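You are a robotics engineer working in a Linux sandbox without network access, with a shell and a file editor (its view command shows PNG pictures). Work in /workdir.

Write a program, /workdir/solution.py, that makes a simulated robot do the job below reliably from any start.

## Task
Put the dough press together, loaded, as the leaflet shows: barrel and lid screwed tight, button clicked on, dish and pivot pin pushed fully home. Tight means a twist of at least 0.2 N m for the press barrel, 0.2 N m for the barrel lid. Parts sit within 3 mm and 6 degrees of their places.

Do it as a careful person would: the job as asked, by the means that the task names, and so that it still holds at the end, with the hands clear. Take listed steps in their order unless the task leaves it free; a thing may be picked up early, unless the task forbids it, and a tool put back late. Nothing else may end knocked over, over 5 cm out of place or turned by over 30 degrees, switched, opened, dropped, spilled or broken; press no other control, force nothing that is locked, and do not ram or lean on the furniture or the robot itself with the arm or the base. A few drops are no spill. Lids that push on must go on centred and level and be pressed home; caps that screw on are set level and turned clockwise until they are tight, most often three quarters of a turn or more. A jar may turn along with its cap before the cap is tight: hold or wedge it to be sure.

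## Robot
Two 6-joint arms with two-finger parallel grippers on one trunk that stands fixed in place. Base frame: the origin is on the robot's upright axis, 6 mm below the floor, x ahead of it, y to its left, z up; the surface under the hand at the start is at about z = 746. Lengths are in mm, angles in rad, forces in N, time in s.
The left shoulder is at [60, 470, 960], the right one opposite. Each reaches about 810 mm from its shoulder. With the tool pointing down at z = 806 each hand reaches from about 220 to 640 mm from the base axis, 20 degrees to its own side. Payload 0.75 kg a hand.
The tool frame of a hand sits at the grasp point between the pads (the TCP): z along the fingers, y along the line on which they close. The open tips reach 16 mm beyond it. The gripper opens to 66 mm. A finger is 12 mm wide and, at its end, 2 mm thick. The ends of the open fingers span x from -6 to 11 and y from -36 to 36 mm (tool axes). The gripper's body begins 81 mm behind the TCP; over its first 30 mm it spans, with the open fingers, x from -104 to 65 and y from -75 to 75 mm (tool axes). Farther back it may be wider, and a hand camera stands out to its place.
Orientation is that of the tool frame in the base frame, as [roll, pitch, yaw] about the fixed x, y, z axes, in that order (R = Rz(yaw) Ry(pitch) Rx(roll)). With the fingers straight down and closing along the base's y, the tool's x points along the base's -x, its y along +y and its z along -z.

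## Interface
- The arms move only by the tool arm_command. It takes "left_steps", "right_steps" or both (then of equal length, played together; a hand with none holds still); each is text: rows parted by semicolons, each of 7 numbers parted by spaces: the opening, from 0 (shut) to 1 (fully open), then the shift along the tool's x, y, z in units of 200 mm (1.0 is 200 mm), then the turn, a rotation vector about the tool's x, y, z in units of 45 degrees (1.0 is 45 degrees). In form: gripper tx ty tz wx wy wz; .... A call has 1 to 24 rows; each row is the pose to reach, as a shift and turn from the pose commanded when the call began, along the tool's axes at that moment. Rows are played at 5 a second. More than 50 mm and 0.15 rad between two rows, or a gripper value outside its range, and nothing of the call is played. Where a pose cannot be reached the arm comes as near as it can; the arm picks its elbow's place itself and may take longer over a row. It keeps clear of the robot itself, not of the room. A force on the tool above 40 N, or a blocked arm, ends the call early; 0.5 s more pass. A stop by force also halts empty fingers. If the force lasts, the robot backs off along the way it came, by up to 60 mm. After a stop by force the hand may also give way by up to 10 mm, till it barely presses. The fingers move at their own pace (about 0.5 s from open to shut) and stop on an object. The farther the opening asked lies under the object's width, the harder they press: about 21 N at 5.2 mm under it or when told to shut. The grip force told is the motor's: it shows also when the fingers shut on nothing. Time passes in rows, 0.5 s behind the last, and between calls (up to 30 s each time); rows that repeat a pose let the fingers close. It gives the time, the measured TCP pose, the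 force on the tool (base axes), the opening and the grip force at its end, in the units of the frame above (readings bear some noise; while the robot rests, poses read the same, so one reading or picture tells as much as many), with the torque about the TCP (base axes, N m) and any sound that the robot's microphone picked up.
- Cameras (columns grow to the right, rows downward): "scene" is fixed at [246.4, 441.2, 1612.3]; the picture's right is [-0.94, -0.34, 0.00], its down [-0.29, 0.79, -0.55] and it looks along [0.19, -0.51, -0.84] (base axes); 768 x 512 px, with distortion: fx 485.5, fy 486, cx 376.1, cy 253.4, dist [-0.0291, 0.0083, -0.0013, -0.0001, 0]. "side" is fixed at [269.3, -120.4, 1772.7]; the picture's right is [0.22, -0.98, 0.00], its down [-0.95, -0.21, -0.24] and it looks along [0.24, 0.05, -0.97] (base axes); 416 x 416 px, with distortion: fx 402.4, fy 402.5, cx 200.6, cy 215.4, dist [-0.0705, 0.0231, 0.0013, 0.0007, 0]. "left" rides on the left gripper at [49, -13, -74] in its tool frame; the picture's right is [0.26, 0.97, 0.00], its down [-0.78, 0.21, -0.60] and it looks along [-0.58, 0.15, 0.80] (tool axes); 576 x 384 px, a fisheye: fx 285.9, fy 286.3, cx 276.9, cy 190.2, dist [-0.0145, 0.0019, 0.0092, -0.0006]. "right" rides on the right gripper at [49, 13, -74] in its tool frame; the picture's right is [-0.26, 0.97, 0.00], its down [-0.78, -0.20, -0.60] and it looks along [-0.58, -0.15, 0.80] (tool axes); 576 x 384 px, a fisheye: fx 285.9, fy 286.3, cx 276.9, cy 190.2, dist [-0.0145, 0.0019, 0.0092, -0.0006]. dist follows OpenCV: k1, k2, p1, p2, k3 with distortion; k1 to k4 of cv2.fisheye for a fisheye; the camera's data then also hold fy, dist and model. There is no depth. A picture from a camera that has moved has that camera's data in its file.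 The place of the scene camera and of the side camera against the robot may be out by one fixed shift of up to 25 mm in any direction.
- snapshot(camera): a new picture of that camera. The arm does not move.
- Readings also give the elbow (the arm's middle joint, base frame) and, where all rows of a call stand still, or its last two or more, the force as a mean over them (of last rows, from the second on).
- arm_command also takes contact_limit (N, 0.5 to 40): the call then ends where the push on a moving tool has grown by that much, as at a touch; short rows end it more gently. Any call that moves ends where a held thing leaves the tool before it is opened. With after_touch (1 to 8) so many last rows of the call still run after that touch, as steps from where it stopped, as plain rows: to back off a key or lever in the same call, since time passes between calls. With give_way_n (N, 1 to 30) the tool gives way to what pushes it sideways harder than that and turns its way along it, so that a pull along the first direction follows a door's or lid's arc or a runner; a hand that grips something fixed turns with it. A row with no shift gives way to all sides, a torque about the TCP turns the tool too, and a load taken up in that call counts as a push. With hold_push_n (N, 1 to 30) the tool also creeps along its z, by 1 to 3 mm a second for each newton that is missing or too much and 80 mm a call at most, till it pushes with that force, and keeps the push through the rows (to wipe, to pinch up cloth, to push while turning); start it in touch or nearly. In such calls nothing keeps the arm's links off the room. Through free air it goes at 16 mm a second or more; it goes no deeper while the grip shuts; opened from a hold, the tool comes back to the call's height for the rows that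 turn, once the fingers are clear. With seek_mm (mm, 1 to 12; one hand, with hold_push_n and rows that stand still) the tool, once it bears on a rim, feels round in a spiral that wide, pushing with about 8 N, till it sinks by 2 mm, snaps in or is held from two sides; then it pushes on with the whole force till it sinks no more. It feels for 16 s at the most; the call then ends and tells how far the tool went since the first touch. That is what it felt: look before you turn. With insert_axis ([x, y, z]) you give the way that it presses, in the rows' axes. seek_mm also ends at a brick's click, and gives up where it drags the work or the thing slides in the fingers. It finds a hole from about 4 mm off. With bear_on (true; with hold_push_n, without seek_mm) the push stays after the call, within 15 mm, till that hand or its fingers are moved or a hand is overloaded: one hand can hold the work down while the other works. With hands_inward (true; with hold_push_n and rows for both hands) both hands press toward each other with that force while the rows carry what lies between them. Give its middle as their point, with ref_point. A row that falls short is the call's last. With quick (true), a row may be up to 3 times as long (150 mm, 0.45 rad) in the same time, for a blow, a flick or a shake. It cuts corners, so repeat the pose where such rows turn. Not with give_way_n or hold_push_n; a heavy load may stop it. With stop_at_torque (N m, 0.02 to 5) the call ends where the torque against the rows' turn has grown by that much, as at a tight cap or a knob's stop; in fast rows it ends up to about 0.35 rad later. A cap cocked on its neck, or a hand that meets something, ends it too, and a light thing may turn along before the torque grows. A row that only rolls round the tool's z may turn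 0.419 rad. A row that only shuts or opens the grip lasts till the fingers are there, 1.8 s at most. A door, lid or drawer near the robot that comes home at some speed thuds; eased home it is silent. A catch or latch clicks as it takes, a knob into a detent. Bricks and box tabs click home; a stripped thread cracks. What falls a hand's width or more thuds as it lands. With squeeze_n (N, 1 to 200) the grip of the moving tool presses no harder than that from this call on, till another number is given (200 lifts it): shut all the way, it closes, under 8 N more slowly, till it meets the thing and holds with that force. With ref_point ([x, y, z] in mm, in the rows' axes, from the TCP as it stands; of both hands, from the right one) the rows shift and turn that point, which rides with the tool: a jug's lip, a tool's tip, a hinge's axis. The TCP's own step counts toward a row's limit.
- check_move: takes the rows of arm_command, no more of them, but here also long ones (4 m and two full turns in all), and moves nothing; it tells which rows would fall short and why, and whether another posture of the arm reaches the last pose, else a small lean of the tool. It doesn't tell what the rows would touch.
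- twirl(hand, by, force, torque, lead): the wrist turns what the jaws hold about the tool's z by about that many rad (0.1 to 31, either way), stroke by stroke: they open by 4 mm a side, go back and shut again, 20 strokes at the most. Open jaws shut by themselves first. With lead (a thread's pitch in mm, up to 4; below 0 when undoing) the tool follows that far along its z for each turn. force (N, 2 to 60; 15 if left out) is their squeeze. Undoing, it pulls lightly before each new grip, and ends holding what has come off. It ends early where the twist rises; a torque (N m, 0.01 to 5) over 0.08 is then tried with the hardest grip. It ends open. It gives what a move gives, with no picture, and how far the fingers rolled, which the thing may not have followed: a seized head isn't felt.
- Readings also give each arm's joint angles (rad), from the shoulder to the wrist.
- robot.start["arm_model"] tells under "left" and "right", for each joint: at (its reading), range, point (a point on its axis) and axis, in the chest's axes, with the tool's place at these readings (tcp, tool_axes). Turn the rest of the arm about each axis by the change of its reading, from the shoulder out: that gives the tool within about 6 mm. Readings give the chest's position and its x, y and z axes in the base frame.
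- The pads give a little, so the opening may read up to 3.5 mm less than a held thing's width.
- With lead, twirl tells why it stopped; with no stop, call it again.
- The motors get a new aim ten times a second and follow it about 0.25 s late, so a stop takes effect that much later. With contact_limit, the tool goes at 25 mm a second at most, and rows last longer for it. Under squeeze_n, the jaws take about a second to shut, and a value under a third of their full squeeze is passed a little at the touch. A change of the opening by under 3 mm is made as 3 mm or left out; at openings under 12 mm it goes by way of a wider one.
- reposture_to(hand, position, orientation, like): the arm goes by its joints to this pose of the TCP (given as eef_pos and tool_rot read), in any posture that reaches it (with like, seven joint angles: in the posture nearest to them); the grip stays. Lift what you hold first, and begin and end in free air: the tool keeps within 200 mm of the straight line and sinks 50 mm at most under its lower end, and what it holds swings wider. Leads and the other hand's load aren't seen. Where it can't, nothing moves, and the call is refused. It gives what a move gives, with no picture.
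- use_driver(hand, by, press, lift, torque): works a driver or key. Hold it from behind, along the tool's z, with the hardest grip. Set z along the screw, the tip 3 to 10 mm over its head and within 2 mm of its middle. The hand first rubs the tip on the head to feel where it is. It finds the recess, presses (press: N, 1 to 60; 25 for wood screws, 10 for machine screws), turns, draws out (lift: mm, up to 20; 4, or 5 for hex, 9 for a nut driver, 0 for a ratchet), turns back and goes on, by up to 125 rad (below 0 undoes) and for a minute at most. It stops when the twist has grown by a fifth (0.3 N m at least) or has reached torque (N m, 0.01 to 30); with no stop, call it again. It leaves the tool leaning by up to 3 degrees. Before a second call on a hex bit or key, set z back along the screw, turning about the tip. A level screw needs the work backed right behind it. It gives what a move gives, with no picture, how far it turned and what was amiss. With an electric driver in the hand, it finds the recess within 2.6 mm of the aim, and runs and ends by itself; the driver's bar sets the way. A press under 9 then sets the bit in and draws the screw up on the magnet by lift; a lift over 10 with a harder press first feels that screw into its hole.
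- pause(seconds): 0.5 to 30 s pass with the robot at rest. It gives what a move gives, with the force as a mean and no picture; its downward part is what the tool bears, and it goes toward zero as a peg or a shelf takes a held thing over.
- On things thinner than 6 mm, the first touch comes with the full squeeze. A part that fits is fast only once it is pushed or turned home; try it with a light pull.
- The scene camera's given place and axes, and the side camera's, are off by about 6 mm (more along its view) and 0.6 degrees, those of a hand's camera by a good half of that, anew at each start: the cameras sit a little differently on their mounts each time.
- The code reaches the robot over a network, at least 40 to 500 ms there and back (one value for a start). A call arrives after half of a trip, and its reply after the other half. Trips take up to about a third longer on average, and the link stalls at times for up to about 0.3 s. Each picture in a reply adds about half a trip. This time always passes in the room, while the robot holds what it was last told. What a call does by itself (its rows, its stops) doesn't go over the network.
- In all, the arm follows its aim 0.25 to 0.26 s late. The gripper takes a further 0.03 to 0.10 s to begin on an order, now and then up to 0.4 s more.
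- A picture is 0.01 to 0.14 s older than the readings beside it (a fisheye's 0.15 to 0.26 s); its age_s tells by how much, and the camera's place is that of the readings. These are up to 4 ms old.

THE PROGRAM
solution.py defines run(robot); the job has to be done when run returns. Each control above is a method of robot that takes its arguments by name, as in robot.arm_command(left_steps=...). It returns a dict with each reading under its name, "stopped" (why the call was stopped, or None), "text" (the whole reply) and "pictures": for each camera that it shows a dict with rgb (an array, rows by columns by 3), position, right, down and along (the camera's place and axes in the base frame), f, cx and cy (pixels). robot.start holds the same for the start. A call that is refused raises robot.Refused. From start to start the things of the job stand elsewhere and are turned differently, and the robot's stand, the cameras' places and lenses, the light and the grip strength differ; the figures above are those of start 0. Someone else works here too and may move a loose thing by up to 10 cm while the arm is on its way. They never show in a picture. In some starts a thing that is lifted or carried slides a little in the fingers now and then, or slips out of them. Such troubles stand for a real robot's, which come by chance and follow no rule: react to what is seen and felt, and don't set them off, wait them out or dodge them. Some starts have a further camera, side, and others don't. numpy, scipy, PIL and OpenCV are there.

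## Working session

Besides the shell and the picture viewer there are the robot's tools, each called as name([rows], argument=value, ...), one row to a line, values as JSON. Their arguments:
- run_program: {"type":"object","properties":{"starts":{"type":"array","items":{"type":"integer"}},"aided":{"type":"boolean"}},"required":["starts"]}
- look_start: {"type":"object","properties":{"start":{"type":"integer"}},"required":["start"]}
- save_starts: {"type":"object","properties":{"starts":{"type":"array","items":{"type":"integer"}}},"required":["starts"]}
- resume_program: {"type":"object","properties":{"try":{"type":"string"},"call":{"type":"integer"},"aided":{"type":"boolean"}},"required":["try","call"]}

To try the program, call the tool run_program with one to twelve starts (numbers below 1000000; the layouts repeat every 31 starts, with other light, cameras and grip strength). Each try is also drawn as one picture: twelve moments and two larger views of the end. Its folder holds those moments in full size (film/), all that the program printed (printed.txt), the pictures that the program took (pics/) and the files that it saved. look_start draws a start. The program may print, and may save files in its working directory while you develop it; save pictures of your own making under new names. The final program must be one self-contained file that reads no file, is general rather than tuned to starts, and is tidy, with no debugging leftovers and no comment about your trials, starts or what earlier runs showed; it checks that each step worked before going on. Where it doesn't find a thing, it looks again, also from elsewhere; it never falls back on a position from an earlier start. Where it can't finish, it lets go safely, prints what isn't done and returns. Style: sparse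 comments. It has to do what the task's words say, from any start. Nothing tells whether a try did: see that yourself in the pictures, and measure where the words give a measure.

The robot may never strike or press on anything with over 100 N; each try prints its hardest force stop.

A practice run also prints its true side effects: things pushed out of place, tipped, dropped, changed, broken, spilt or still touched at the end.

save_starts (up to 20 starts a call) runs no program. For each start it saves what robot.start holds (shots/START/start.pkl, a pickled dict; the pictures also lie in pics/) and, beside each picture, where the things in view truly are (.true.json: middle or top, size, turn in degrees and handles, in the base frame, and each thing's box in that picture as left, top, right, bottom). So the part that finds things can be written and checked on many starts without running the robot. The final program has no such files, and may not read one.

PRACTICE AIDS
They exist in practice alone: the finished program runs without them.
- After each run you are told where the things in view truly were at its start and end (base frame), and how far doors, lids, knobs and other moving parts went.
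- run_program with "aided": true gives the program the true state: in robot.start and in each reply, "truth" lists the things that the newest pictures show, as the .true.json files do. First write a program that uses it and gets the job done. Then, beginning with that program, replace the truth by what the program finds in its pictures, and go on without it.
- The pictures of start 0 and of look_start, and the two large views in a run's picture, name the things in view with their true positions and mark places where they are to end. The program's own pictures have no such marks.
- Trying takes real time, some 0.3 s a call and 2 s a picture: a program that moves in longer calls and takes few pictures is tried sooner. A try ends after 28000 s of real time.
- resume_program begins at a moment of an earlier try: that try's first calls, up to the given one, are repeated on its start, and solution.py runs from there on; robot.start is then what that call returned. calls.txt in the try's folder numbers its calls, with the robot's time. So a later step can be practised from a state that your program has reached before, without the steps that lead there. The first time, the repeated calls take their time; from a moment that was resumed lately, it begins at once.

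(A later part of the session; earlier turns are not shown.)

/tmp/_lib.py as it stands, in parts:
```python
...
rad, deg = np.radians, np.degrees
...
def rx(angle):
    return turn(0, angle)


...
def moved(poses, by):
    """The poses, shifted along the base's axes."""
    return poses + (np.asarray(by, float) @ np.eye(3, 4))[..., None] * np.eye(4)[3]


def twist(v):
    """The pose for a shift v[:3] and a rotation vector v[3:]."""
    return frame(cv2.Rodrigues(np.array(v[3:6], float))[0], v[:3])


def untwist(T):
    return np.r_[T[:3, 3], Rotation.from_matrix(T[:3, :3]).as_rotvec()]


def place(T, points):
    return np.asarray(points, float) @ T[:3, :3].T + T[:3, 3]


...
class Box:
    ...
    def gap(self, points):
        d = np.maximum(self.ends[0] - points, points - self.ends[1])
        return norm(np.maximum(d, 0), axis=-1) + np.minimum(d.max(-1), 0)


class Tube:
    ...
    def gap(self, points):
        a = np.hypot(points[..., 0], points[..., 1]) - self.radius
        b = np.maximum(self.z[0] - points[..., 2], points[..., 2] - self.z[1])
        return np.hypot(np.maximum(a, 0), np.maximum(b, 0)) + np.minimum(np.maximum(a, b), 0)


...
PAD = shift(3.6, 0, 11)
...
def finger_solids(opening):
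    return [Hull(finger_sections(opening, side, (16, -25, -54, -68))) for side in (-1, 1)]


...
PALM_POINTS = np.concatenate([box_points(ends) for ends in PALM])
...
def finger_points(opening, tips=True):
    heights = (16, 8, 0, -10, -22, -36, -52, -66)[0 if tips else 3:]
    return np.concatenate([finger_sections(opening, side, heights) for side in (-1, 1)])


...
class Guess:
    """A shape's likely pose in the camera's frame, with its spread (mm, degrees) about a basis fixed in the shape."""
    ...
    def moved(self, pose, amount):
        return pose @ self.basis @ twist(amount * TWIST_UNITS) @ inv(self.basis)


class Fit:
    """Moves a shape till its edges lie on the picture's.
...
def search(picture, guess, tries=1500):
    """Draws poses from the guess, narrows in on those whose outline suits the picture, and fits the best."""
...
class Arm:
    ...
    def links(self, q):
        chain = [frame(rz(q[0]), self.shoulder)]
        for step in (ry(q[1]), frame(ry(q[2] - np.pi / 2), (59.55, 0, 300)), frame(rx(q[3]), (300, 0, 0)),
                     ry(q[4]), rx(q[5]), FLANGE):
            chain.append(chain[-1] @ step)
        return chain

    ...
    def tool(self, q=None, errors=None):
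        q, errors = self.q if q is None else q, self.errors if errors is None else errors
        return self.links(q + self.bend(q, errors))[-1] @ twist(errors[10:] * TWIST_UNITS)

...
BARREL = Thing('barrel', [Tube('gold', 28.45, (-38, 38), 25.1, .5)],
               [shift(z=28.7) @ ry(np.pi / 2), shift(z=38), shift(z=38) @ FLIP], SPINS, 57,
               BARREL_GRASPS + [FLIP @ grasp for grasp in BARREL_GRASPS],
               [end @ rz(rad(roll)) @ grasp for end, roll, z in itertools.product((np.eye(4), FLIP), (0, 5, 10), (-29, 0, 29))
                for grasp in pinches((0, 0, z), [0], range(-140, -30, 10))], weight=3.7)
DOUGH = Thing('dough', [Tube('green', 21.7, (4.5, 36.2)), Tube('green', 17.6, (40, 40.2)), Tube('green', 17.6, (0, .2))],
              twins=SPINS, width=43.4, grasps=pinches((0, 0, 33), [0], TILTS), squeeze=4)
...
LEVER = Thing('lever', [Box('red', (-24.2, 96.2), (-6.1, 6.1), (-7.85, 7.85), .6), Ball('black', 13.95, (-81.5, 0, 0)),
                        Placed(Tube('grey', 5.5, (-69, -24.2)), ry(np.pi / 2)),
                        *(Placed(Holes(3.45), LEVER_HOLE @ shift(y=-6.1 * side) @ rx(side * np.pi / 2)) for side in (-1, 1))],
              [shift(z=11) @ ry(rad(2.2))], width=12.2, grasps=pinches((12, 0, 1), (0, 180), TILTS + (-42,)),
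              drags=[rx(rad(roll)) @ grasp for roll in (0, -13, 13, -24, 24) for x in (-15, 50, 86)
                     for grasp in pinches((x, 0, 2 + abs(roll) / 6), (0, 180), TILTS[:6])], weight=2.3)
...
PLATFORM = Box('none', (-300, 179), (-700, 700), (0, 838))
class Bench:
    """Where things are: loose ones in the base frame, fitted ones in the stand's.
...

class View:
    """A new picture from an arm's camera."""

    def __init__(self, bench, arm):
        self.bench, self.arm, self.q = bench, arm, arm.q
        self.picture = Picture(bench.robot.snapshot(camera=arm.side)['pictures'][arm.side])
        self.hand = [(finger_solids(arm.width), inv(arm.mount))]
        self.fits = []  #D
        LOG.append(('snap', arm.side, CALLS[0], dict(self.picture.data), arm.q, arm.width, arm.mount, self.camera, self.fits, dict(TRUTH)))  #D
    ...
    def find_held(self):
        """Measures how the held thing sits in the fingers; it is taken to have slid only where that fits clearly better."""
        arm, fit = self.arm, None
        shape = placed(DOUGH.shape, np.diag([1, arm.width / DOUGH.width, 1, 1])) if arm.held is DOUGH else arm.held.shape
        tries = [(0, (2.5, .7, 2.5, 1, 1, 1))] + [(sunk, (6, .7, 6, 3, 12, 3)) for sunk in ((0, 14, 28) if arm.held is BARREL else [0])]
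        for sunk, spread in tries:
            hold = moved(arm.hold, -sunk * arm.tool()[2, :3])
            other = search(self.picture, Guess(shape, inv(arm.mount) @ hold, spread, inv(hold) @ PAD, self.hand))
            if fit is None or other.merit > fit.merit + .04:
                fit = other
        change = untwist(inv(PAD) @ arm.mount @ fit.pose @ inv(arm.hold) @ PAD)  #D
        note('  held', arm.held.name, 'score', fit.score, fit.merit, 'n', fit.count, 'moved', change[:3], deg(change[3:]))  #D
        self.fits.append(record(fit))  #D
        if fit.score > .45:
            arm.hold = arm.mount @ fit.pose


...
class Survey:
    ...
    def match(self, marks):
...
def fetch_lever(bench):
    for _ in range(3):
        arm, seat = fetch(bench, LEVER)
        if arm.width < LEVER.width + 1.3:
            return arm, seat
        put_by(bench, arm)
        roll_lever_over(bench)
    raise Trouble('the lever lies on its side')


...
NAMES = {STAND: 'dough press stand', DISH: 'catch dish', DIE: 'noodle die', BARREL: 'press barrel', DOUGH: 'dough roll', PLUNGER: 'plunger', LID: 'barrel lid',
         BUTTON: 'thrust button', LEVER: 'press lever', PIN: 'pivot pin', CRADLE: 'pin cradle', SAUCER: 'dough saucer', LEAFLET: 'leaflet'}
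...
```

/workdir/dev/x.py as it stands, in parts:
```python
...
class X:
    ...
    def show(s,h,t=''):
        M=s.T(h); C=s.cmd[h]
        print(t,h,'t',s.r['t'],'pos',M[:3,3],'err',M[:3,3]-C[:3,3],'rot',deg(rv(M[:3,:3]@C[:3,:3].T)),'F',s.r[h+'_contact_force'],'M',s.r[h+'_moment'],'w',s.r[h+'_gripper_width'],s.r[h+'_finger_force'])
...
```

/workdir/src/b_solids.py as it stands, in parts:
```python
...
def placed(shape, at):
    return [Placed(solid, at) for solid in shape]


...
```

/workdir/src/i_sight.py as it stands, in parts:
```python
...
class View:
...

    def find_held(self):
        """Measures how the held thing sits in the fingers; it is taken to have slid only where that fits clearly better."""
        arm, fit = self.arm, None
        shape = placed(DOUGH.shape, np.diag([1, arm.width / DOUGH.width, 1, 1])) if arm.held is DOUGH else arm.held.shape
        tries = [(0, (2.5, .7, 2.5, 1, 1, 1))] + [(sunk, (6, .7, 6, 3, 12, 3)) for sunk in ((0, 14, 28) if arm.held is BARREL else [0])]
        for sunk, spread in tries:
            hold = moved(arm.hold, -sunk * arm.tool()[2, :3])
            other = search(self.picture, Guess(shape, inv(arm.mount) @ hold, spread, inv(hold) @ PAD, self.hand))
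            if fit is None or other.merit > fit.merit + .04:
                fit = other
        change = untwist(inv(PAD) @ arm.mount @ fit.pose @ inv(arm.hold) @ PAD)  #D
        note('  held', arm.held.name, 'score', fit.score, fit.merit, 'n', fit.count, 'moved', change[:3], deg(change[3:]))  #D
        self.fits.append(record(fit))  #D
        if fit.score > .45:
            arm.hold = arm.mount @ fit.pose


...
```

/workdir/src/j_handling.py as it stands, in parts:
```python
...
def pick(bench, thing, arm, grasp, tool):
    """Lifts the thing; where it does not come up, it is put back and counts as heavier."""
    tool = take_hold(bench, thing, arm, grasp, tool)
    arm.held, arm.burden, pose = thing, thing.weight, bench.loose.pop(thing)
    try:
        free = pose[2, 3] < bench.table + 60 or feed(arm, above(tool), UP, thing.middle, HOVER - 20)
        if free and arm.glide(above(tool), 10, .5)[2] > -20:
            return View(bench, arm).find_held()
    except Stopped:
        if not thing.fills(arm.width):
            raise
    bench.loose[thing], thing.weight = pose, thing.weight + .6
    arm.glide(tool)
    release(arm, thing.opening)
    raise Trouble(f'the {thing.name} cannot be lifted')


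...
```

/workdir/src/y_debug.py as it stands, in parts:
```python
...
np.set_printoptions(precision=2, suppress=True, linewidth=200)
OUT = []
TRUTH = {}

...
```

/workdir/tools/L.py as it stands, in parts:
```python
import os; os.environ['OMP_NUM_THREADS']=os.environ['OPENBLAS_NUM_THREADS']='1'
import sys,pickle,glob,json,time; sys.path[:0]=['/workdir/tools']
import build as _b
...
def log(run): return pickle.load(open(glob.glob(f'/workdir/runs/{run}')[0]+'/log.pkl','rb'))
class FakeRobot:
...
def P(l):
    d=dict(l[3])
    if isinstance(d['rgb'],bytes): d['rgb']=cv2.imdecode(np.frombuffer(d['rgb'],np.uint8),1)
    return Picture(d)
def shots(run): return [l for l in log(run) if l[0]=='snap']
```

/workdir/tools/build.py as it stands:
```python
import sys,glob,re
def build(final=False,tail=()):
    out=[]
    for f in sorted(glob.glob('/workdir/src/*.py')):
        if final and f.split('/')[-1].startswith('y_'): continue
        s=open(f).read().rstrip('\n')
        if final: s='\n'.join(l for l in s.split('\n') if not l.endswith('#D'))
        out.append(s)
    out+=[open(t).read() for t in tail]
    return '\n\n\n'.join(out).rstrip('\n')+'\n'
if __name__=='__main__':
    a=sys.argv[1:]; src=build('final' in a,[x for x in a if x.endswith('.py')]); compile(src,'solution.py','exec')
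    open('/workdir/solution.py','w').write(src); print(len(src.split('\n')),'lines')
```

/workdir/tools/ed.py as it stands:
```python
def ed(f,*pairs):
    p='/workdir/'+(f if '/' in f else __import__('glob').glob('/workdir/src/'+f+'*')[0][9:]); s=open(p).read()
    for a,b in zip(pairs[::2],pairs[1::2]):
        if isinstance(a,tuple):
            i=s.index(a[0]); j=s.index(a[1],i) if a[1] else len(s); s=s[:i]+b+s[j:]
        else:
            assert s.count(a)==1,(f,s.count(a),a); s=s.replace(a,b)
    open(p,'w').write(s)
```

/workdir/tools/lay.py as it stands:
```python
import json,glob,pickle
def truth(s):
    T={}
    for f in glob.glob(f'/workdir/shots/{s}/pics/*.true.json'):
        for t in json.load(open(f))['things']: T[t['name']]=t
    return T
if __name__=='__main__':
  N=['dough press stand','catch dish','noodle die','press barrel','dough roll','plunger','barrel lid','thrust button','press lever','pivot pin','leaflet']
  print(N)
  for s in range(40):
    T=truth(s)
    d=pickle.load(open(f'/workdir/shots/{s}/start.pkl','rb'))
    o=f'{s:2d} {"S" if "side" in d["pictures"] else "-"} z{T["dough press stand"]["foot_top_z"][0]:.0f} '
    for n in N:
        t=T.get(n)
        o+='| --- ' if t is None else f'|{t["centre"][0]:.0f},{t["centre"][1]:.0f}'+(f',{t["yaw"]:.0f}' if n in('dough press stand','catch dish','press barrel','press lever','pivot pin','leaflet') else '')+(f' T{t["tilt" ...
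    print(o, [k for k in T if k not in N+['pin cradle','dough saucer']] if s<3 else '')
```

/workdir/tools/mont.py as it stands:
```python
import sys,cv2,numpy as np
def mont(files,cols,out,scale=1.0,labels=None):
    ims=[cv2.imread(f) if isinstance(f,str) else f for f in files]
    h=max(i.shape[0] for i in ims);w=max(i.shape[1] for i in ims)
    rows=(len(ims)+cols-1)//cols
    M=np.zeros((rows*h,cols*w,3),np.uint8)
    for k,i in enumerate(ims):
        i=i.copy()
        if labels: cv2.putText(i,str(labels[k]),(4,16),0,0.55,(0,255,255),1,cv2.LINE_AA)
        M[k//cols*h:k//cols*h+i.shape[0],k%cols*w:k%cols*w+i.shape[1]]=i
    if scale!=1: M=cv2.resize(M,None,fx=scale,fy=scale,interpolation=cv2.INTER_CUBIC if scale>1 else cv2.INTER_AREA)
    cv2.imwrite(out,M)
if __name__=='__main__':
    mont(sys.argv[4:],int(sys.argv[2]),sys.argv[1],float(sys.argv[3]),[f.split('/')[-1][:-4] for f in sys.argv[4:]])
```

View /workdir/v/m.png

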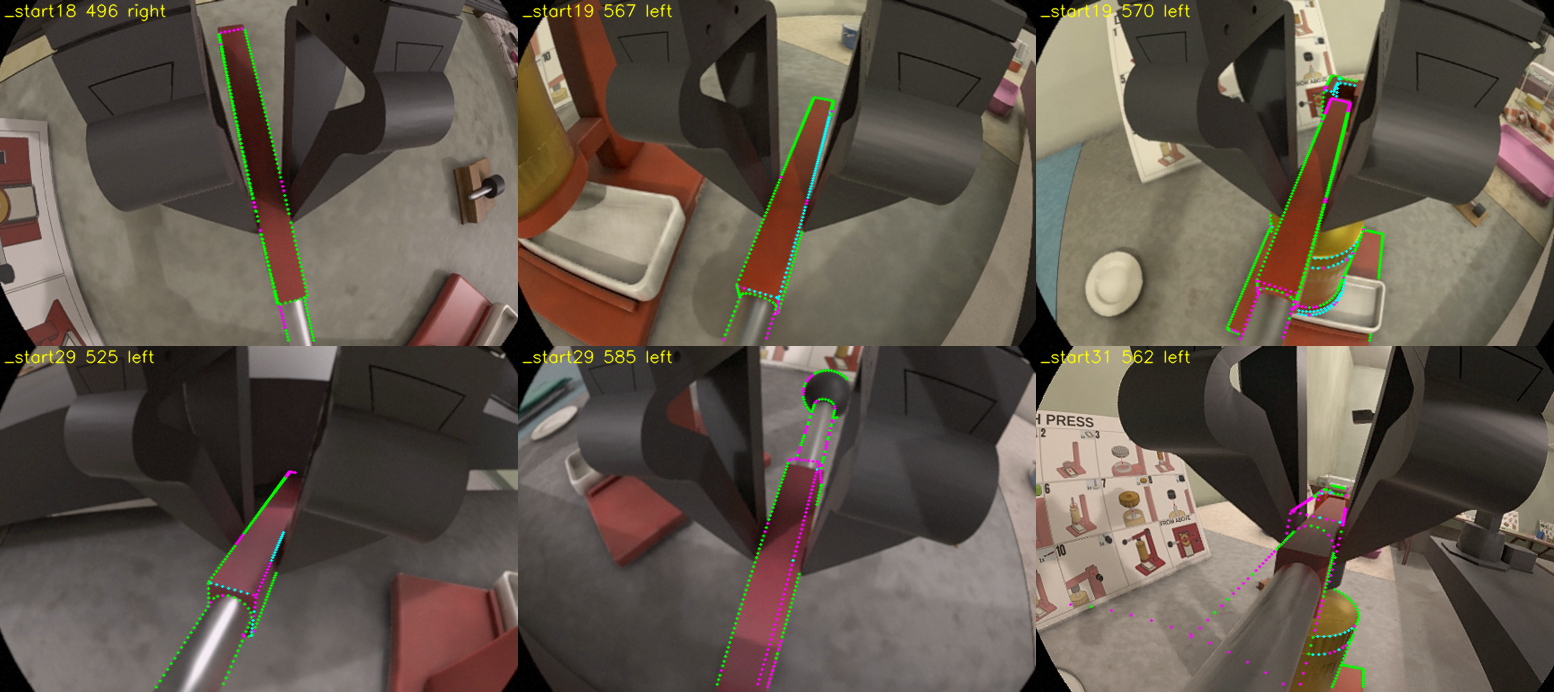

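```bash
cd /workdir && cat > dev/refit.py <<'EOF'
"""refit.py GLOBS thing : replays the in-hand fits of logged runs with the current find_held"""
import sys,re; sys.path.insert(0,'/workdir/tools')
from L import *
b=Bench(FakeRobot(0)); A={'left':b.left,'right':b.right}; thing={t.name:t for t in NAMES}[sys.argv[2]]
ALL=[];ims=[];labs=[]
for d in sorted(sum((glob.glob('/workdir/runs/'+g) for g in sys.argv[1].split(',')),[])):
    run=d.split('/')[-1]; S={l[2]:l for l in shots(run)}; new=True
    for l in open(d+'/out.txt'):
        if re.match(r'\d+ grip \w+ 0 ',l): new=True
        m=re.match(r'(\d+) +held (\w+) score (\S+) (\S+) n (\d+) moved \[(.*?)\] \[(.*?)\]',l)
        if not m or m[2]!=thing.name or int(m[1]) not in S: continue
        s=S[int(m[1])]; a=A[s[1]]; a.q,a.width,a.mount,a.held=s[4],s[5],s[6],thing
        if new:
            ch=twist(np.r_[np.array(m[6].split(),float),rad(np.array(m[7].split(),float))])
            a.hold=PAD@inv(ch)@inv(PAD)@a.mount@s[8][0]['pose']; a.grasp=inv(a.hold)
        v=View.__new__(View); v.bench,v.arm,v.q,v.picture,v.fits=b,a,a.q,P(s),[]; v.hand=[(finger_solids(a.width),inv(a.mount))]
        old=a.hold; v.find_held(); c=untwist(inv(PAD)@a.hold@inv(old)@PAD); c[3:]=deg(c[3:]); f=v.fits[-1]
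        ALL.append(np.r_[new,c,f['score']])
        if abs(c[3:]).max()>(2.5 if new else 1.5) or abs(c[:3]).max()>(5 if new else 2) or f['score']<.55:
            print(run,m[1],'first' if new else 'again','tilt',round(deg(np.arctan2(a.grasp[2,0],-a.grasp[2,2]))),'x',round(a.grasp[0,0]),'%.2f'%f['score'],c.round(1),'w',a.width)
            import show; ims.append(show.pic(s[:8]+([f],),.8)); labs.append(run+' '+m[1])
        new=False
ALL=np.array(ALL)
for k in (1,0): print('first' if k else 'again',(ALL[:,0]==k).sum(),ALL[ALL[:,0]==k,1:].mean(0),ALL[ALL[:,0]==k,1:].std(0))
if ims: mont(ims[:9],3,'/workdir/v/m.png',1.,labs[:9])
EOF
python3 - <<'EOF'
import sys; sys.path.insert(0,'/workdir/tools')
from ed import ed
ed('i_sight',('        arm, fit = self.arm, None','        change = untwist(inv(PAD)'),'''        arm, shape = self.arm, self.arm.held.shape
        if arm.held is DOUGH:
            shape = placed(shape, np.diag([1, arm.width / DOUGH.width, 1, 1]))
        if holds_lever_flat(arm):
            shape = placed(shape, rx(np.pi / 2))

        def near(hold, spread):
            return search(self.picture, Guess(shape, inv(arm.mount) @ hold, spread, inv(hold) @ PAD, self.hand))

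        fit = near(arm.hold, (2.5, .7, 2.5, .5, 1, 1))
        for hold in moved(arm.mount @ fit.pose, np.outer((0, 14, 28) if arm.held is BARREL else [0], -arm.tool()[2, :3])):
            other = near(hold, (6, .1, 6, .1, 12, .1))
            if other.merit > fit.merit + .04:
                fit = other
''','class View:','''def holds_lever_flat(arm):
    return arm.held is LEVER and arm.width > LEVER.width + 1.3


class View:''')
ed('k_steps','if arm.width < LEVER.width + 1.3:','if not holds_lever_flat(arm):')
EOF
grep -n "class Ball" -A22 src/b_solids.py; time python3 dev/refit.py '043_start*,045_start*' lever
```

```text
90:class Ball:
91-    def __init__(self, tint, radius, middle):
92-        self.tint, self.radius, self.middle = tint, radius, np.array(middle, float)
93-
94-    def edges(self, eye, step):
95-        view, ratio = unit(eye - self.middle), self.radius / norm(eye - self.middle)
96-        across, n = unit(np.cross(view, [.1, .9, .2])), max(12, int(2 * np.pi * self.radius / step))
97-        a = np.arange(n) * 2 * np.pi / n
98-        radial = np.outer(np.cos(a), across) + np.outer(np.sin(a), np.cross(view, across))
99-        away = radial * np.sqrt(1 - ratio ** 2) + view * ratio
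100-        return [(self.middle + away * self.radius, np.cross(view, radial), away)]
101-
102-    def hit(self, eye, rays, shrink):
103-        eye, square = eye - self.middle, (rays ** 2).sum(1)
104-        middle = -(rays @ eye) / square
105-        half = middle ** 2 - (eye @ eye - (self.radius - shrink) ** 2) / square
106-        return np.where((half > 0) & (middle > 0), middle - np.sqrt(np.maximum(half, 0)), np.inf)
107-
108-    def gap(self, points):
109-        return norm(points - self.middle, axis=-1) - self.radius
110-
111-
112-class Holes:
043_start19 567 first tilt -12 x -1 0.92 [ 2.9  0.1 -5.3 -0.2 -0.7  0. ] w 11.5
045_start23 497 first tilt 0 x -1 0.91 [-1.7  1.   0.5 -0.4 -3.   0.6] w 11.5
045_start29 525 first tilt -12 x -1 0.59 [-2.9  0.6 -2.8  0.1 15.8  1.4] w 11.3
045_start29 585 first tilt 0 x 1 0.47 [-2.7 -0.1 -2.2  0.2 -2.3 -1.4] w 15.4
045_start31 560 again tilt -42 x -1 0.54 [-0.4  0.1 -0.7 -0.  -0.9 -0.2] w 11.5
045_start31 562 again tilt -42 x -1 0.27 [-0. -0.  0.  0. -0. -0.] w 11.5
045_start35 650 again tilt 0 x -1 0.79 [-0.3  0.2  2.1  0.1 -0.7 -0.5] w 11.5
045_start35 927 again tilt 0 x -1 0.86 [-0.  -0.2  0.7  0.1 -1.6  0.4] w 11.5
045_start39 609 again tilt 30 x -1 0.85 [-0.4 -1.3  5.6  1.4  0.3  0.9] w 11.5
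first 45 [-0.06 -0.02 -0.9   0.09  0.1   0.12  0.91] [1.29 0.24 1.48 0.29 2.49 0.36 0.1 ]
again 44 [-0.11 -0.06  0.01  0.   -0.05  0.06  0.76] [0.41 0.22 1.06 0.32 0.41 0.25 0.13]/tmp/_lib.py:216: RuntimeWarning: invalid value encountered in sqrt
  away = radial * np.sqrt(1 - ratio ** 2) + view * ratio

real	0m20.644s
user	0m20.040s
sys	0m0.713s
```

View /workdir/v/m.png

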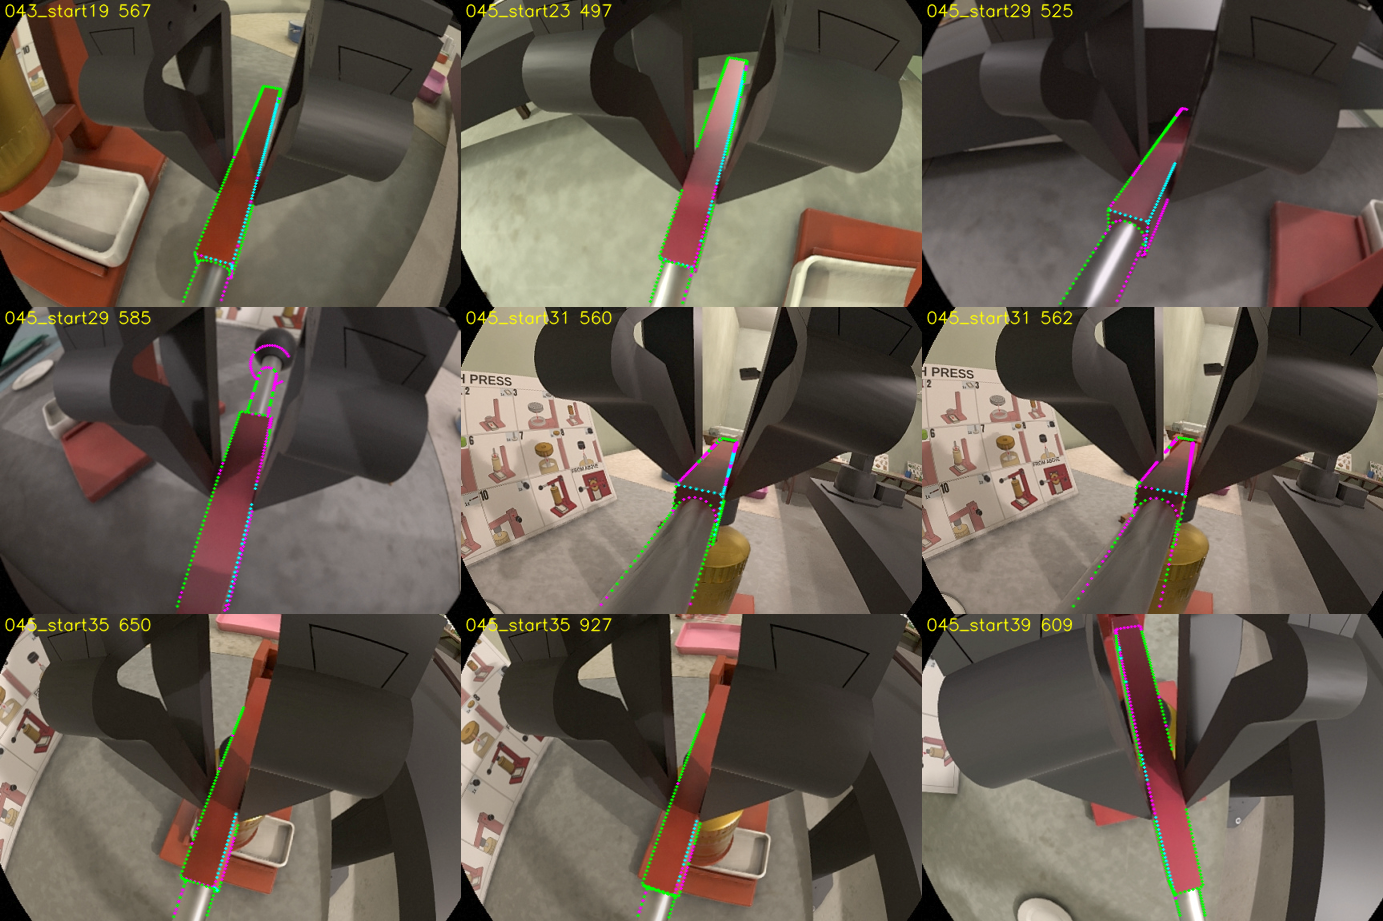

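```bash
cd /workdir && python3 - <<'EOF'
import sys; sys.path.insert(0,'/workdir/tools')
from ed import ed
ed('i_sight',('        def near(hold, spread):','        change = untwist(inv(PAD)'),'''        fit = Fit(self.picture, Guess(shape, inv(arm.mount) @ arm.hold, [.05] * 6, inv(arm.hold) @ PAD, self.hand))
        slides = [(sunk, (6, .1, 6, .1, 12, .1)) for sunk in ((0, 14, 28) if arm.held is BARREL else [0])]
        for sunk, spread in [(0, (2.5, .7, 2.5, .5, 1, 1))] + slides:
            hold = moved(arm.mount @ fit.pose, -sunk * arm.tool()[2, :3])
            other = search(self.picture, Guess(shape, inv(arm.mount) @ hold, spread, inv(hold) @ PAD, self.hand))
            MERITS.append((fit.merit, other.merit))  #D
            if other.merit > fit.merit + .04:
                fit = other
''','''rx(np.pi / 2))

        fit = Fit''','''rx(np.pi / 2))
        fit = Fit''')
ed('y_debug','OUT = []','OUT = []\nMERITS = []')
ed('b_solids','self.radius / norm(eye - self.middle)','min(self.radius / norm(eye - self.middle), .9)')
ed('dev/refit.py',"'w',a.width)","'w',a.width,np.array(MERITS[-2:]).ravel())")
EOF
for t in lever barrel die lid dish plunger pin button dough; do echo == $t; python3 dev/refit.py '043_start*,045_start*' $t; done
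```

```text
== lever
043_start19 567 first tilt -12 x -1 0.92 [ 2.9  0.1 -5.3 -0.2 -0.7  0. ] w 11.5 [0.14 0.66 0.66 0.66]
045_start23 501 again tilt 0 x -1 0.72 [-1.7  1.2  5.3 -1.  -0.1 -0.2] w 11.5 [0.36 0.5  0.5  0.51]
045_start29 525 first tilt -12 x -1 0.59 [-2.9  0.6 -2.8  0.1 15.8  1.4] w 11.3 [0.04 0.12 0.12 0.38]
045_start29 585 first tilt 0 x 1 0.47 [-2.6 -0.1 -2.3  0.2 -2.3 -1.4] w 15.4 [0.16 0.3  0.3  0.31]
045_start31 560 again tilt -42 x -1 0.55 [-0. -0. -0. -0.  0. -0.] w 11.5 [0.36 0.35 0.36 0.35]
045_start31 562 again tilt -42 x -1 0.49 [-0. -0. -0.  0.  0.  0.] w 11.5 [0.31 0.32 0.31 0.  ]
045_start35 650 again tilt 0 x -1 0.78 [-0.2  0.2  2.   0.1 -0.7 -0.5] w 11.5 [0.35 0.51 0.51 0.52]
045_start35 927 again tilt 0 x -1 0.86 [-0.  -0.2  0.6  0.1 -1.5  0.4] w 11.5 [0.42 0.56 0.56 0.57]
045_start39 611 again tilt 30 x -1 0.80 [-0.4 -1.3  5.2  1.3  0.3  0.9] w 11.5 [0.52 0.58 0.58 0.59]
first 45 [-0.06 -0.06 -0.89  0.1   0.16  0.12  0.91] [1.27 0.24 1.71 0.33 2.45 0.37 0.1 ]
again 44 [-0.05 -0.01  0.31  0.02 -0.05  0.03  0.77] [0.26 0.27 1.13 0.25 0.25 0.19 0.1 ]
== barrel
043_start12 247 again tilt -135 x -1 0.75 [-0.3 -0.   3.1 -0.   1.6 -0.2] w 56.2 [0.52 0.47 0.52 0.1 ]
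045_start24 145 again tilt 55 x -1 0.61 [-0.6  0.1  0.8  0.   1.7  0.1] w 56.1 [0.44 0.28 0.44 0.1 ]
045_start27 290 again tilt -135 x -1 0.99 [-0.1 -0.2  4.3  0.1  2.2  0.3] w 56.2 [0.72 0.72 0.72 0.12]
045_start35 326 again tilt -135 x -1 0.93 [-0.7  0.1  3.1  0.   1.7  0. ] w 56.3 [0.66 0.56 0.66 0.29]
first 47 [ 0.09  0.06  0.06  0.   -0.03 -0.06  0.86] [0.96 0.17 0.98 0.08 0.39 0.33 0.07]
again 56 [-0.04  0.    0.19 -0.    0.14 -0.    0.88] [0.19 0.04 0.8  0.02 0.47 0.06 0.1 ]
== die
043_start21 218 again tilt 15 x 1 0.92 [-1.3 -0.1  6.   0.4 -1.2 -2.6] w 46.7 [0.09 0.72 0.72 0.73]
043_start22 223 again tilt 15 x 0 0.89 [-0.1  0.   0.8  0.7 -0.  -3.9] w 47.0 [0.24 0.68 0.68 0.68]
first 36 [ 0.07  0.08 -0.48  0.06  0.13  0.05  0.91] [0.93 0.11 1.04 0.2  0.3  0.28 0.03]
again 46 [-0.04 -0.    0.14  0.03 -0.03 -0.14  0.91] [0.2  0.01 0.88 0.12 0.17 0.67 0.02]
== lid
043_start15 418 again tilt -42 x -1 0.55 [ 0. -0.  0.  0.  0. -0.] w 57.0 [0.36 0.38 0.36 0.35]
first 35 [-0.09 -0.07 -0.06 -0.02  0.24  0.05  0.82] [1.44 0.27 1.48 0.12 0.47 0.22 0.07]
again 42 [ 0.02 -0.01 -0.01  0.   -0.01 -0.01  0.76] [0.06 0.04 0.1  0.02 0.19 0.04 0.11]
== dish
043_start11 131 first tilt -12 x 0 0.51 [ 0.9  0.1  2.5  0.3 -0.1  1. ] w 55.0 [0.14 0.41 0.41 0.41]
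043_start12 192 again tilt -12 x 0 0.72 [ 0.3 -0.2 -0.2 -0.   2.1 -0.3] w 55.1 [0.25 0.52 0.52 0.51]
043_start13 60 first tilt 0 x 0 0.47 [-1.3 -0.2 -0.1  0.2  0.7  0.8] w 55.1 [0.22 0.36 0.36 0.37]
043_start17 137 first tilt 0 x 0 0.52 [-1.9  0.3  2.6 -0.2 -1.  -0.6] w 54.9 [0.28 0.39 0.39 0.39]
043_start21 183 again tilt 0 x 0 0.64 [ 0.2 -0.1  0.2 -0.5  2.6 -0.3] w 55.1 [0.25 0.5  0.5  0.5 ]
043_start22 185 first tilt 0 x 0 0.47 [-0.2 -0.2  1.1 -0.2 -0.   0.7] w 54.9 [0.21 0.35 0.35 0.35]
045_start30 88 first tilt 0 x 0 0.49 [-0.9 -0.1  0.6 -0.2  0.7  0.5] w 55.1 [0.28 0.36 0.36 0.35]
045_start35 118 first tilt 0 x 0 0.54 [-1.4  0.2  1.4 -0.2  0.   0.3] w 54.9 [0.3  0.42 0.42 0.42]
045_start38 121 again tilt 0 x 0 0.54 [ 0.  0.  0. -0.  0. -0.] w 55.2 [0.46 0.48 0.46 0.48]
045_start38 123 again tilt 0 x 0 0.55 [ 0. -0.  0. -0.  0. -0.] w 55.2 [0.46 0.48 0.46 0.48]
045_start39 218 first tilt 0 x 0 0.48 [-1.2 -0.   1.2 -0.1 -0.  -0.6] w 55.0 [0.29 0.4  0.4  0.4 ]
045_start39 221 again tilt 0 x 0 0.54 [ 0. -0.  0.  0.  0.  0.] w 55.0 [0.45 0.45 0.45 0.45]
045_start39 223 again tilt 0 x 0 0.52 [ 0. -0.  0.  0.  0.  0.] w 55.0 [0.45 0.46 0.45 0.46]
first 28 [-0.72 -0.02  1.06  0.02 -0.23 -0.03  0.61] [0.95 0.25 0.78 0.28 0.62 0.61 0.09]
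again 46 [ 0.04 -0.02 -0.07 -0.03  0.07 -0.02  0.64] [0.21 0.12 0.38 0.1  0.57 0.1  0.06]
== plunger
043_start21 365 again tilt -22 x -1 0.82 [ 2.  -0.1  4.  -0.   1.4  0. ] w 10.6 [0.18 0.61 0.61 0.61]
first 33 [-0.01 -0.02 -1.13  0.08 -0.3  -0.08  0.81] [0.88 0.2  0.85 0.17 0.4  0.2  0.06]
again 40 [ 0.09 -0.    0.08  0.    0.02  0.    0.82] [0.32 0.03 0.64 0.03 0.25 0.06 0.05]
== pin
043_start14 574 first tilt -22 x -1 0.54 [0. 0. 0. 0. 0. 0.] w 18.5 [0.39 0.42 0.39 0.41]
045_start25 564 again tilt -22 x -1 0.80 [ 0.1 -0.  -0.3  0.   2.7  0. ] w 18.2 [0.41 0.43 0.41 0.47]
045_start30 701 first tilt -12 x -1 0.55 [ 0.1 -0.1 -1.4  0.1  0.6  1.5] w 18.2 [0.24 0.38 0.38 0.39]
045_start30 705 again tilt -12 x -1 0.82 [ 0.1  0.1 -0.2 -0.1  1.5 -1.8] w 18.2 [0.38 0.5  0.5  0.52]
first 23 [ 0.49  0.   -0.77  0.03  0.52  0.35  0.73] [0.82 0.07 0.99 0.05 0.29 0.55 0.1 ]
again 46 [ 0.01 -0.    0.05  0.    0.15  0.01  0.76] [0.05 0.03 0.27 0.02 0.48 0.31 0.05]
== button
043_start11 459 first tilt -12 x -1 0.55 [ 0.8  0.1 -1.6  0.1 -0.5 -0.1] w 27.5 [0.25 0.35 0.35 0.34]
first 27 [ 0.27 -0.01  0.2   0.01 -0.68 -0.05  0.79] [0.92 0.07 0.99 0.07 0.31 0.14 0.08]
again 40 [ 0.01 -0.01  0.06  0.   -0.03 -0.01  0.8 ] [0.11 0.03 0.23 0.02 0.19 0.04 0.05]
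== dough
first 21 [-0.56 -0.1  -0.28 -0.03 -0.34  0.13  0.91] [1.35 0.07 0.96 0.11 0.23 0.54 0.04]
again 42 [ 0.07 -0.03 -0.07  0.04  0.08  0.03  0.91] [0.13 0.04 0.17 0.08 0.14 0.22 0.03]
```

```bash
cd /workdir && python3 - <<'EOF'
import sys; sys.path.insert(0,'/workdir/tools')
from ed import ed
ed('i_sight','def find_held(self):','def find_held(self, play=.05):','(2.5, .7, 2.5, .5, 1, 1)','(2.5, play, 2.5, play, 1, 1)','(6, .1, 6, .1, 12, .1)','(6, .05, 6, .05, 12, .1)')
ed('j_handling','View(bench, arm).find_held()','View(bench, arm).find_held(.4)')
ed('dev/refit.py',"v.find_held();","v.find_held(*[.4]*new);")
EOF
for t in lever die pin; do echo == $t; python3 dev/refit.py '043_start*,045_start*' $t; done; python3 dev/refit.py '036_start*,027_start*' lever;  python3 dev/refit.py '036_start*' barrel
```

```text
== lever
043_start19 567 first tilt -12 x -1 0.93 [ 2.9  0.1 -5.3 -0.1 -0.7  0. ] w 11.5 [0.14 0.66 0.66 0.66]
045_start23 501 again tilt 0 x -1 0.53 [ 0.  0.  0.  0. -0. -0.] w 11.5 [0.36 0.38 0.36 0.37]
045_start23 503 again tilt 0 x -1 0.53 [ 0.  0.  0.  0. -0. -0.] w 11.5 [0.34 0.38 0.34 0.36]
045_start29 525 first tilt -12 x -1 0.60 [-2.7  0.4 -3.3  0.1 15.9  1.4] w 11.3 [0.04 0.11 0.11 0.39]
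045_start29 585 first tilt 0 x 1 0.48 [-2.7 -0.1 -2.2  0.1 -2.3 -1.4] w 15.4 [0.16 0.31 0.31 0.32]
045_start31 560 again tilt -42 x -1 0.54 [-0. -0. -0. -0.  0. -0.] w 11.5 [0.36 0.35 0.36 0.37]
045_start31 562 again tilt -42 x -1 0.48 [-0. -0. -0.  0.  0.  0.] w 11.5 [0.3  0.3  0.3  0.31]
first 45 [-0.04 -0.04 -0.98  0.07  0.14  0.1   0.9 ] [1.26 0.18 1.54 0.22 2.46 0.34 0.1 ]
again 44 [-0.01 -0.    0.08  0.   -0.04  0.01  0.76] [0.03 0.02 0.32 0.01 0.23 0.12 0.11]
== die
043_start21 218 again tilt 15 x 1 0.92 [-1.4 -0.   6.1  0.  -1.2 -2.8] w 46.7 [0.09 0.72 0.72 0.73]
043_start22 223 again tilt 15 x 0 0.89 [-0.1  0.   0.8  0.   0.  -4.1] w 47.0 [0.24 0.67 0.67 0.67]
first 36 [ 0.07  0.08 -0.48  0.05  0.13  0.05  0.91] [0.93 0.11 1.04 0.17 0.29 0.29 0.03]
again 46 [-0.04  0.    0.14  0.   -0.03 -0.15  0.91] [0.2  0.01 0.89 0.   0.17 0.72 0.02]
== pin
043_start14 574 first tilt -22 x -1 0.54 [0. 0. 0. 0. 0. 0.] w 18.5 [0.39 0.42 0.39 0.41]
045_start25 564 again tilt -22 x -1 0.78 [ 0.1 -0.  -0.3 -0.   2.7  0. ] w 18.2 [0.41 0.44 0.41 0.47]
045_start30 705 again tilt -12 x -1 0.82 [ 0.1  0.  -0.1 -0.   1.5 -1.9] w 18.2 [0.38 0.5  0.5  0.52]
first 23 [ 0.49  0.   -0.77  0.02  0.51  0.35  0.73] [0.81 0.06 0.99 0.03 0.28 0.55 0.1 ]
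again 46 [ 0.01  0.    0.04 -0.    0.17  0.    0.76] [0.04 0.01 0.27 0.   0.51 0.34 0.05]
027_start3 706 again tilt -12 x -1 0.84 [ 0.3 -0.1 -0.6 -0.  -1.9  0.3] w 15.5 [0.36 0.53 0.53 0.53]
first 16 [ 0.03 -0.02 -1.24  0.09  0.09  0.17  0.86] [1.19 0.19 1.41 0.21 0.51 0.16 0.08]
again 18 [ 0.03 -0.02 -0.05  0.   -0.17  0.    0.78] [0.08 0.03 0.15 0.   0.5  0.08 0.13]
036_start12 290 again tilt 45 x -1 0.83 [-5.2  0.   7.9  0.   2.  -0.6] w 56.2 [0.57 0.43 0.57 0.16]
first 13 [0.01 0.02 0.28 0.01 0.15 0.09 0.86] [0.46 0.05 0.93 0.03 0.47 0.21 0.07]
again 12 [-0.42  0.01  0.64 -0.    0.17 -0.05  0.9 ] [1.45 0.01 2.21 0.01 0.55 0.18 0.05]
```

```bash
cd /workdir && sed -n 1,22p runs/045_start28/out.txt | cut -c1-200 | grep -v calibration; python3 - <<'EOF'
import sys; sys.path.insert(0,'/workdir/tools')
from L import *
b=Bench(FakeRobot(0))
for run in ('045_start28','045_start29'):
  for l in log(run):
    if l[0]=='move' and 'out of reach' in l[5]['text']:
        print([x for x in l[5]['text'].split('\n') if 'reach' in x]); print(l[2],l[4]); 
        for o in l[3]:
            ch=b.left.links(o); print(o,ch[-1][:3,3],PLATFORM.gap(place(ch[-1],np.r_[finger_points(66),PALM_POINTS])).min().round(1),ch[2][:3,3],ch[3][:3,3])
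        break
EOF
```

```text
1 mount True
2 mount True
2 ===== placing the stand
3 travel left [ 300.  150. 1041.] q [-0.94  0.08  1.54  0.03  1.44 -0.33] vias 0 miss [ 0.6  2.1 -1.9] w 66.00 
4   fit ['stand'] score 0.39 n 198 moved [-4.83 -0.48  4.81] [-0.16 -1.02  0.58]
4   fit ['stand'] score 0.44 n 246 moved [ 30.2    9.5  -49.09] [-3.71 -3.06  0.05]
4   fit ['stand'] score 0.89 n 519 moved [-2.48 -0.22 -1.22] [ 2.31 -1.25  1.37]
4   fit ['stand'] score 0.30 n 246 moved [ 29.72   9.25 -46.15] [-3.25 -0.36  0.88]
4   fit ['stand'] score 0.26 n 219 moved [-5.76 -1.81 -6.06] [ 4.85  4.13 -2.18]
4   fit ['stand'] score 0.33 n 243 moved [-17.02  19.33 -52.9 ] [-0.43  6.04 -1.47]
4   fit ['stand'] score 0.65 n 381 moved [-50.67   8.58   2.99] [ 1.21 -0.41 -2.75]
4   fit ['stand'] score 0.36 n 275 moved [-11.65  21.76 -65.18] [ 4.69  0.18 -2.9 ]
5 travel left [171.02 268.87 924.32] q [-1.66 -0.3   2.55  0.79  1.12 -2.1 ] vias 0 miss [-0.52 -0.87  0.48] w 66.00 
6   fit ['stand'] score 0.80 n 605 moved [  2.34 -22.73   4.8 ] [ 0.54 -2.2  -1.25]
7 travel left [265.6  426.59 924.32] q [ 0.44 -0.39  2.62 -0.74  1.15  2.09] vias 0 miss [0.53 0.69 1.04] w 66.00 
8   fit ['stand'] score 0.83 n 684 moved [-5.2  -1.42 -2.28] [ 0.48  0.46 -0.36]
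9 travel left [ 273.39  385.68 1027.55] q [-0.31 -0.6   2.25 -0.03  1.26  1.36] vias 0 miss [ 0.45 -0.85 -0.55] w 66.00 
10   fit ['stand'] score 0.85 n 727 moved [-1.13  0.27 -1.3 ] [0.18 0.1  0.11]
11 travel left [ 209.48  280.63 1026.81] q [-1.01 -0.61  2.27  0.19  1.18 -1.48] vias 0 miss [-0.15  0.03 -0.36] w 66.00 
["left hand out of reach, approached as far as the arm can: row 1 (row 1: the arm would meet the robot's body; short by 3.0 mm and 0.122 rad)"]
[ 0.42 -0.28  2.72 -0.77  1.15 -2.62] [ 0.43 -0.28  2.72 -0.77  1.15 -2.64]
[ 0.49 -0.26  2.74 -0.81  1.15 -2.68] [223.73 407.42 886.41] 29.5 [  42.34  460.66 1265.2 ] [ 205.07  546.69 1028.31]
[ 0.55 -0.25  2.76 -0.85  1.15 -2.72] [226.48 411.23 885.38] 28.5 [  46.72  461.93 1265.46] [ 197.15  553.38 1022.55]
[ 0.61 -0.23  2.78 -0.89  1.14 -2.77] [229.41 415.48 884.52] 28.5 [  50.87  463.67 1265.65] [ 188.81  559.29 1016.99]
[ 0.67 -0.22  2.8  -0.93  1.14 -2.82] [232.46 420.21 883.79] 28.4 [  54.76  465.88 1265.78] [ 180.12  564.4  1011.65]
[ 0.73 -0.2   2.82 -0.97  1.14 -2.87] [235.56 425.45 883.17] 26.0 [  58.34  468.53 1265.85] [ 171.15  568.67 1006.53]
[ 0.79 -0.19  2.84 -1.01  1.14 -2.91] [238.62 431.22 882.63] 24.4 [  61.57  471.57 1265.85] [ 162.    572.1  1001.63]
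[ 0.82 -0.18  2.85 -1.03  1.14 -2.94] [240.27 434.68 882.38] 23.9 [  63.13  473.35 1265.82] [156.84 573.63 999.06]
[ 0.84 -0.18  2.85 -1.04  1.14 -2.95] [241.07 436.48 882.26] 23.7 [  63.86  474.27 1265.8 ] [154.26 574.3  997.8 ]
[ 0.84 -0.18  2.85 -1.04  1.14 -2.95] [241.07 436.48 882.26] 23.7 [  63.86  474.27 1265.8 ] [154.26 574.3  997.8 ]
["left hand out of reach, approached as far as the arm can: row 4 (row 4: the arm would meet the robot's body; short by 7.0 mm and 0.0 rad)"]
[-1.37  0.92  0.99  0.49  1.17 -1.59] [-1.36  0.95  0.99  0.5   1.13 -1.61]
[-1.37  0.93  0.98  0.5   1.16 -1.6 ] [261.72 -81.31 812.54] 7.0 [ 115.46  199.48 1091.49] [172.23 -77.44 991.03]
[-1.36  0.94  0.98  0.5   1.15 -1.61] [263.59 -80.06 804.02] -1.4 [ 116.84  197.93 1087.65] [174.31 -77.14 982.63]
[-1.36  0.96  0.99  0.5   1.14 -1.61] [263.59 -79.51 795.5 ] -5.8 [ 117.3   196.18 1083.64] [174.52 -77.23 974.23]
[-1.36  0.97  0.99  0.5   1.13 -1.62] [263.58 -78.95 786.98] -5.8 [ 117.77  194.43 1079.45] [174.73 -77.32 965.82]
[-1.36  0.99  0.98  0.5   1.12 -1.62] [263.58 -78.39 778.46] -12.4 [ 118.23  192.67 1075.08] [174.94 -77.4  957.41]
[-1.36  1.01  0.98  0.51  1.11 -1.63] [263.57 -77.83 769.95] -12.4 [ 118.7   190.92 1070.53] [175.16 -77.48 949.01]
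[-1.36  1.01  0.98  0.51  1.11 -1.63] [263.57 -77.83 769.95] -12.4 [ 118.7   190.92 1070.53] [175.16 -77.48 949.01]
```

```bash
cd /workdir && cat > dev/selfhit.py <<'EOF'
import sys; sys.path.insert(0,'/workdir/tools')
from L import *
b=Bench(FakeRobot(0)); A={'left':b.left,'right':b.right}; R=[]
for d in sorted(glob.glob('/workdir/runs/04[35]_*')+glob.glob('/workdir/runs/03[6]_*')+glob.glob('/workdir/runs/024_*')):
  for l in log(d.split('/')[-1]):
    if l[0]=='move':
        a=A[l[1]]; bad='out of reach' in l[5]['text']; best=[]
        for o in ([l[4]] if bad else l[3]):
            ch=a.links(o); p=place(ch[-1],np.r_[finger_points(66),PALM_POINTS])
            r=norm((p-a.shoulder)[:,:2],axis=1); i=r.argmin()
            best.append((r.min(),p[i]-a.shoulder,place(inv(ch[-1]),p[i]),o))
        m=min(best,key=first); R.append((*m,bad,d[-11:]))
R.sort(key=first)
for r in R[:22]: print(round(r[0]),*r[1:])
EOF
python3 dev/selfhit.py
```

```text
41 [41.27  3.41 38.47] [-110.  -25. -129.] [ 0.43 -0.32  2.72 -0.77  1.19 -2.64] True 045_start28
41 [41.27  3.41 38.47] [-110.  -25. -129.] [ 0.43 -0.32  2.72 -0.77  1.19 -2.64] True 045_start28
41 [41.27  3.41 38.47] [-110.  -25. -129.] [ 0.43 -0.32  2.72 -0.77  1.19 -2.64] True 045_start28
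42 [41.37  3.61 38.17] [-110.  -25. -129.] [ 0.43 -0.32  2.72 -0.77  1.19 -2.64] True 045_start28
42 [41.51  3.84 37.54] [-110.  -25. -129.] [ 0.43 -0.31  2.72 -0.77  1.19 -2.64] True 045_start28
45 [44.39  4.02 32.38] [-110.  -25. -129.] [ 0.43 -0.28  2.72 -0.77  1.15 -2.64] True 045_start28
45 [44.41  4.45 31.33] [-110.  -25. -129.] [ 0.43 -0.28  2.72 -0.77  1.15 -2.63] False 045_start28
56 [51.51 22.38 48.86] [  65.     -9.33 -100.  ] [ 0.64 -0.79  2.7  -0.08  1.15  0.09] False 043_start22
59 [55.34 21.64 50.52] [  65.  -28. -100.] [ 0.7  -0.76  2.68 -0.1   1.14  0.3 ] False 043_start22
82 [ 47.97 -66.97 228.04] [  33.  -30. -220.] [-0.92 -0.78  2.42 -0.13  0.96  0.71] False 045_start29
91 [ 81.61 -39.97   8.89] [ 65. -28. -70.] [-0.29 -0.38  2.59 -0.21  1.14  0.63] False 045_start28
93 [ 84.08  40.83 130.37] [ 65. -28. -70.] [ 0.44 -0.61  2.27  0.04  1.57  0.35] False /036_start8
95 [ 58.62 -74.95 231.57] [  33.  -30. -220.] [-0.85 -0.73  2.39 -0.12  0.97  0.64] False 045_start29
96 [ 84.24  45.62 135.56] [ 65. -28. -70.] [ 0.41 -0.6   2.25  0.06  1.59  0.41] False 045_start26
98 [ 86.4   46.14 137.52] [ 65. -28. -70.] [ 0.45 -0.58  2.24  0.05  1.6   0.38] False 043_start13
99 [ 88.19 -45.8  115.09] [ 65.  28. -70.] [-0.41 -0.61  2.31 -0.09  1.48 -0.33] False 045_start35
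100 [67.03 74.66 61.24] [  65.  -28. -100.] [ 0.76 -0.59  2.55 -0.14  1.1   0.76] False 043_start22
101 [ 93.3   39.29 114.82] [ 65. -28. -70.] [ 0.42 -0.58  2.3   0.03  1.5   0.32] False 045_start35
102 [ 94.59  38.77 115.66] [ 65. -28. -70.] [ 0.42 -0.58  2.3   0.03  1.5   0.31] False /036_start4
103 [ 90.67  48.3  120.65] [ 65. -28. -70.] [ 0.42 -0.57  2.28  0.05  1.53  0.4 ] False 043_start12
103 [ 94.59  41.67 123.46] [ 65. -28. -70.] [ 0.47 -0.58  2.27 -0.04  1.53  0.4 ] False 043_start22
104 [ 91.55  48.7  121.28] [ 65. -28. -70.] [ 0.43 -0.56  2.28  0.05  1.53  0.4 ] False 036_start12
```

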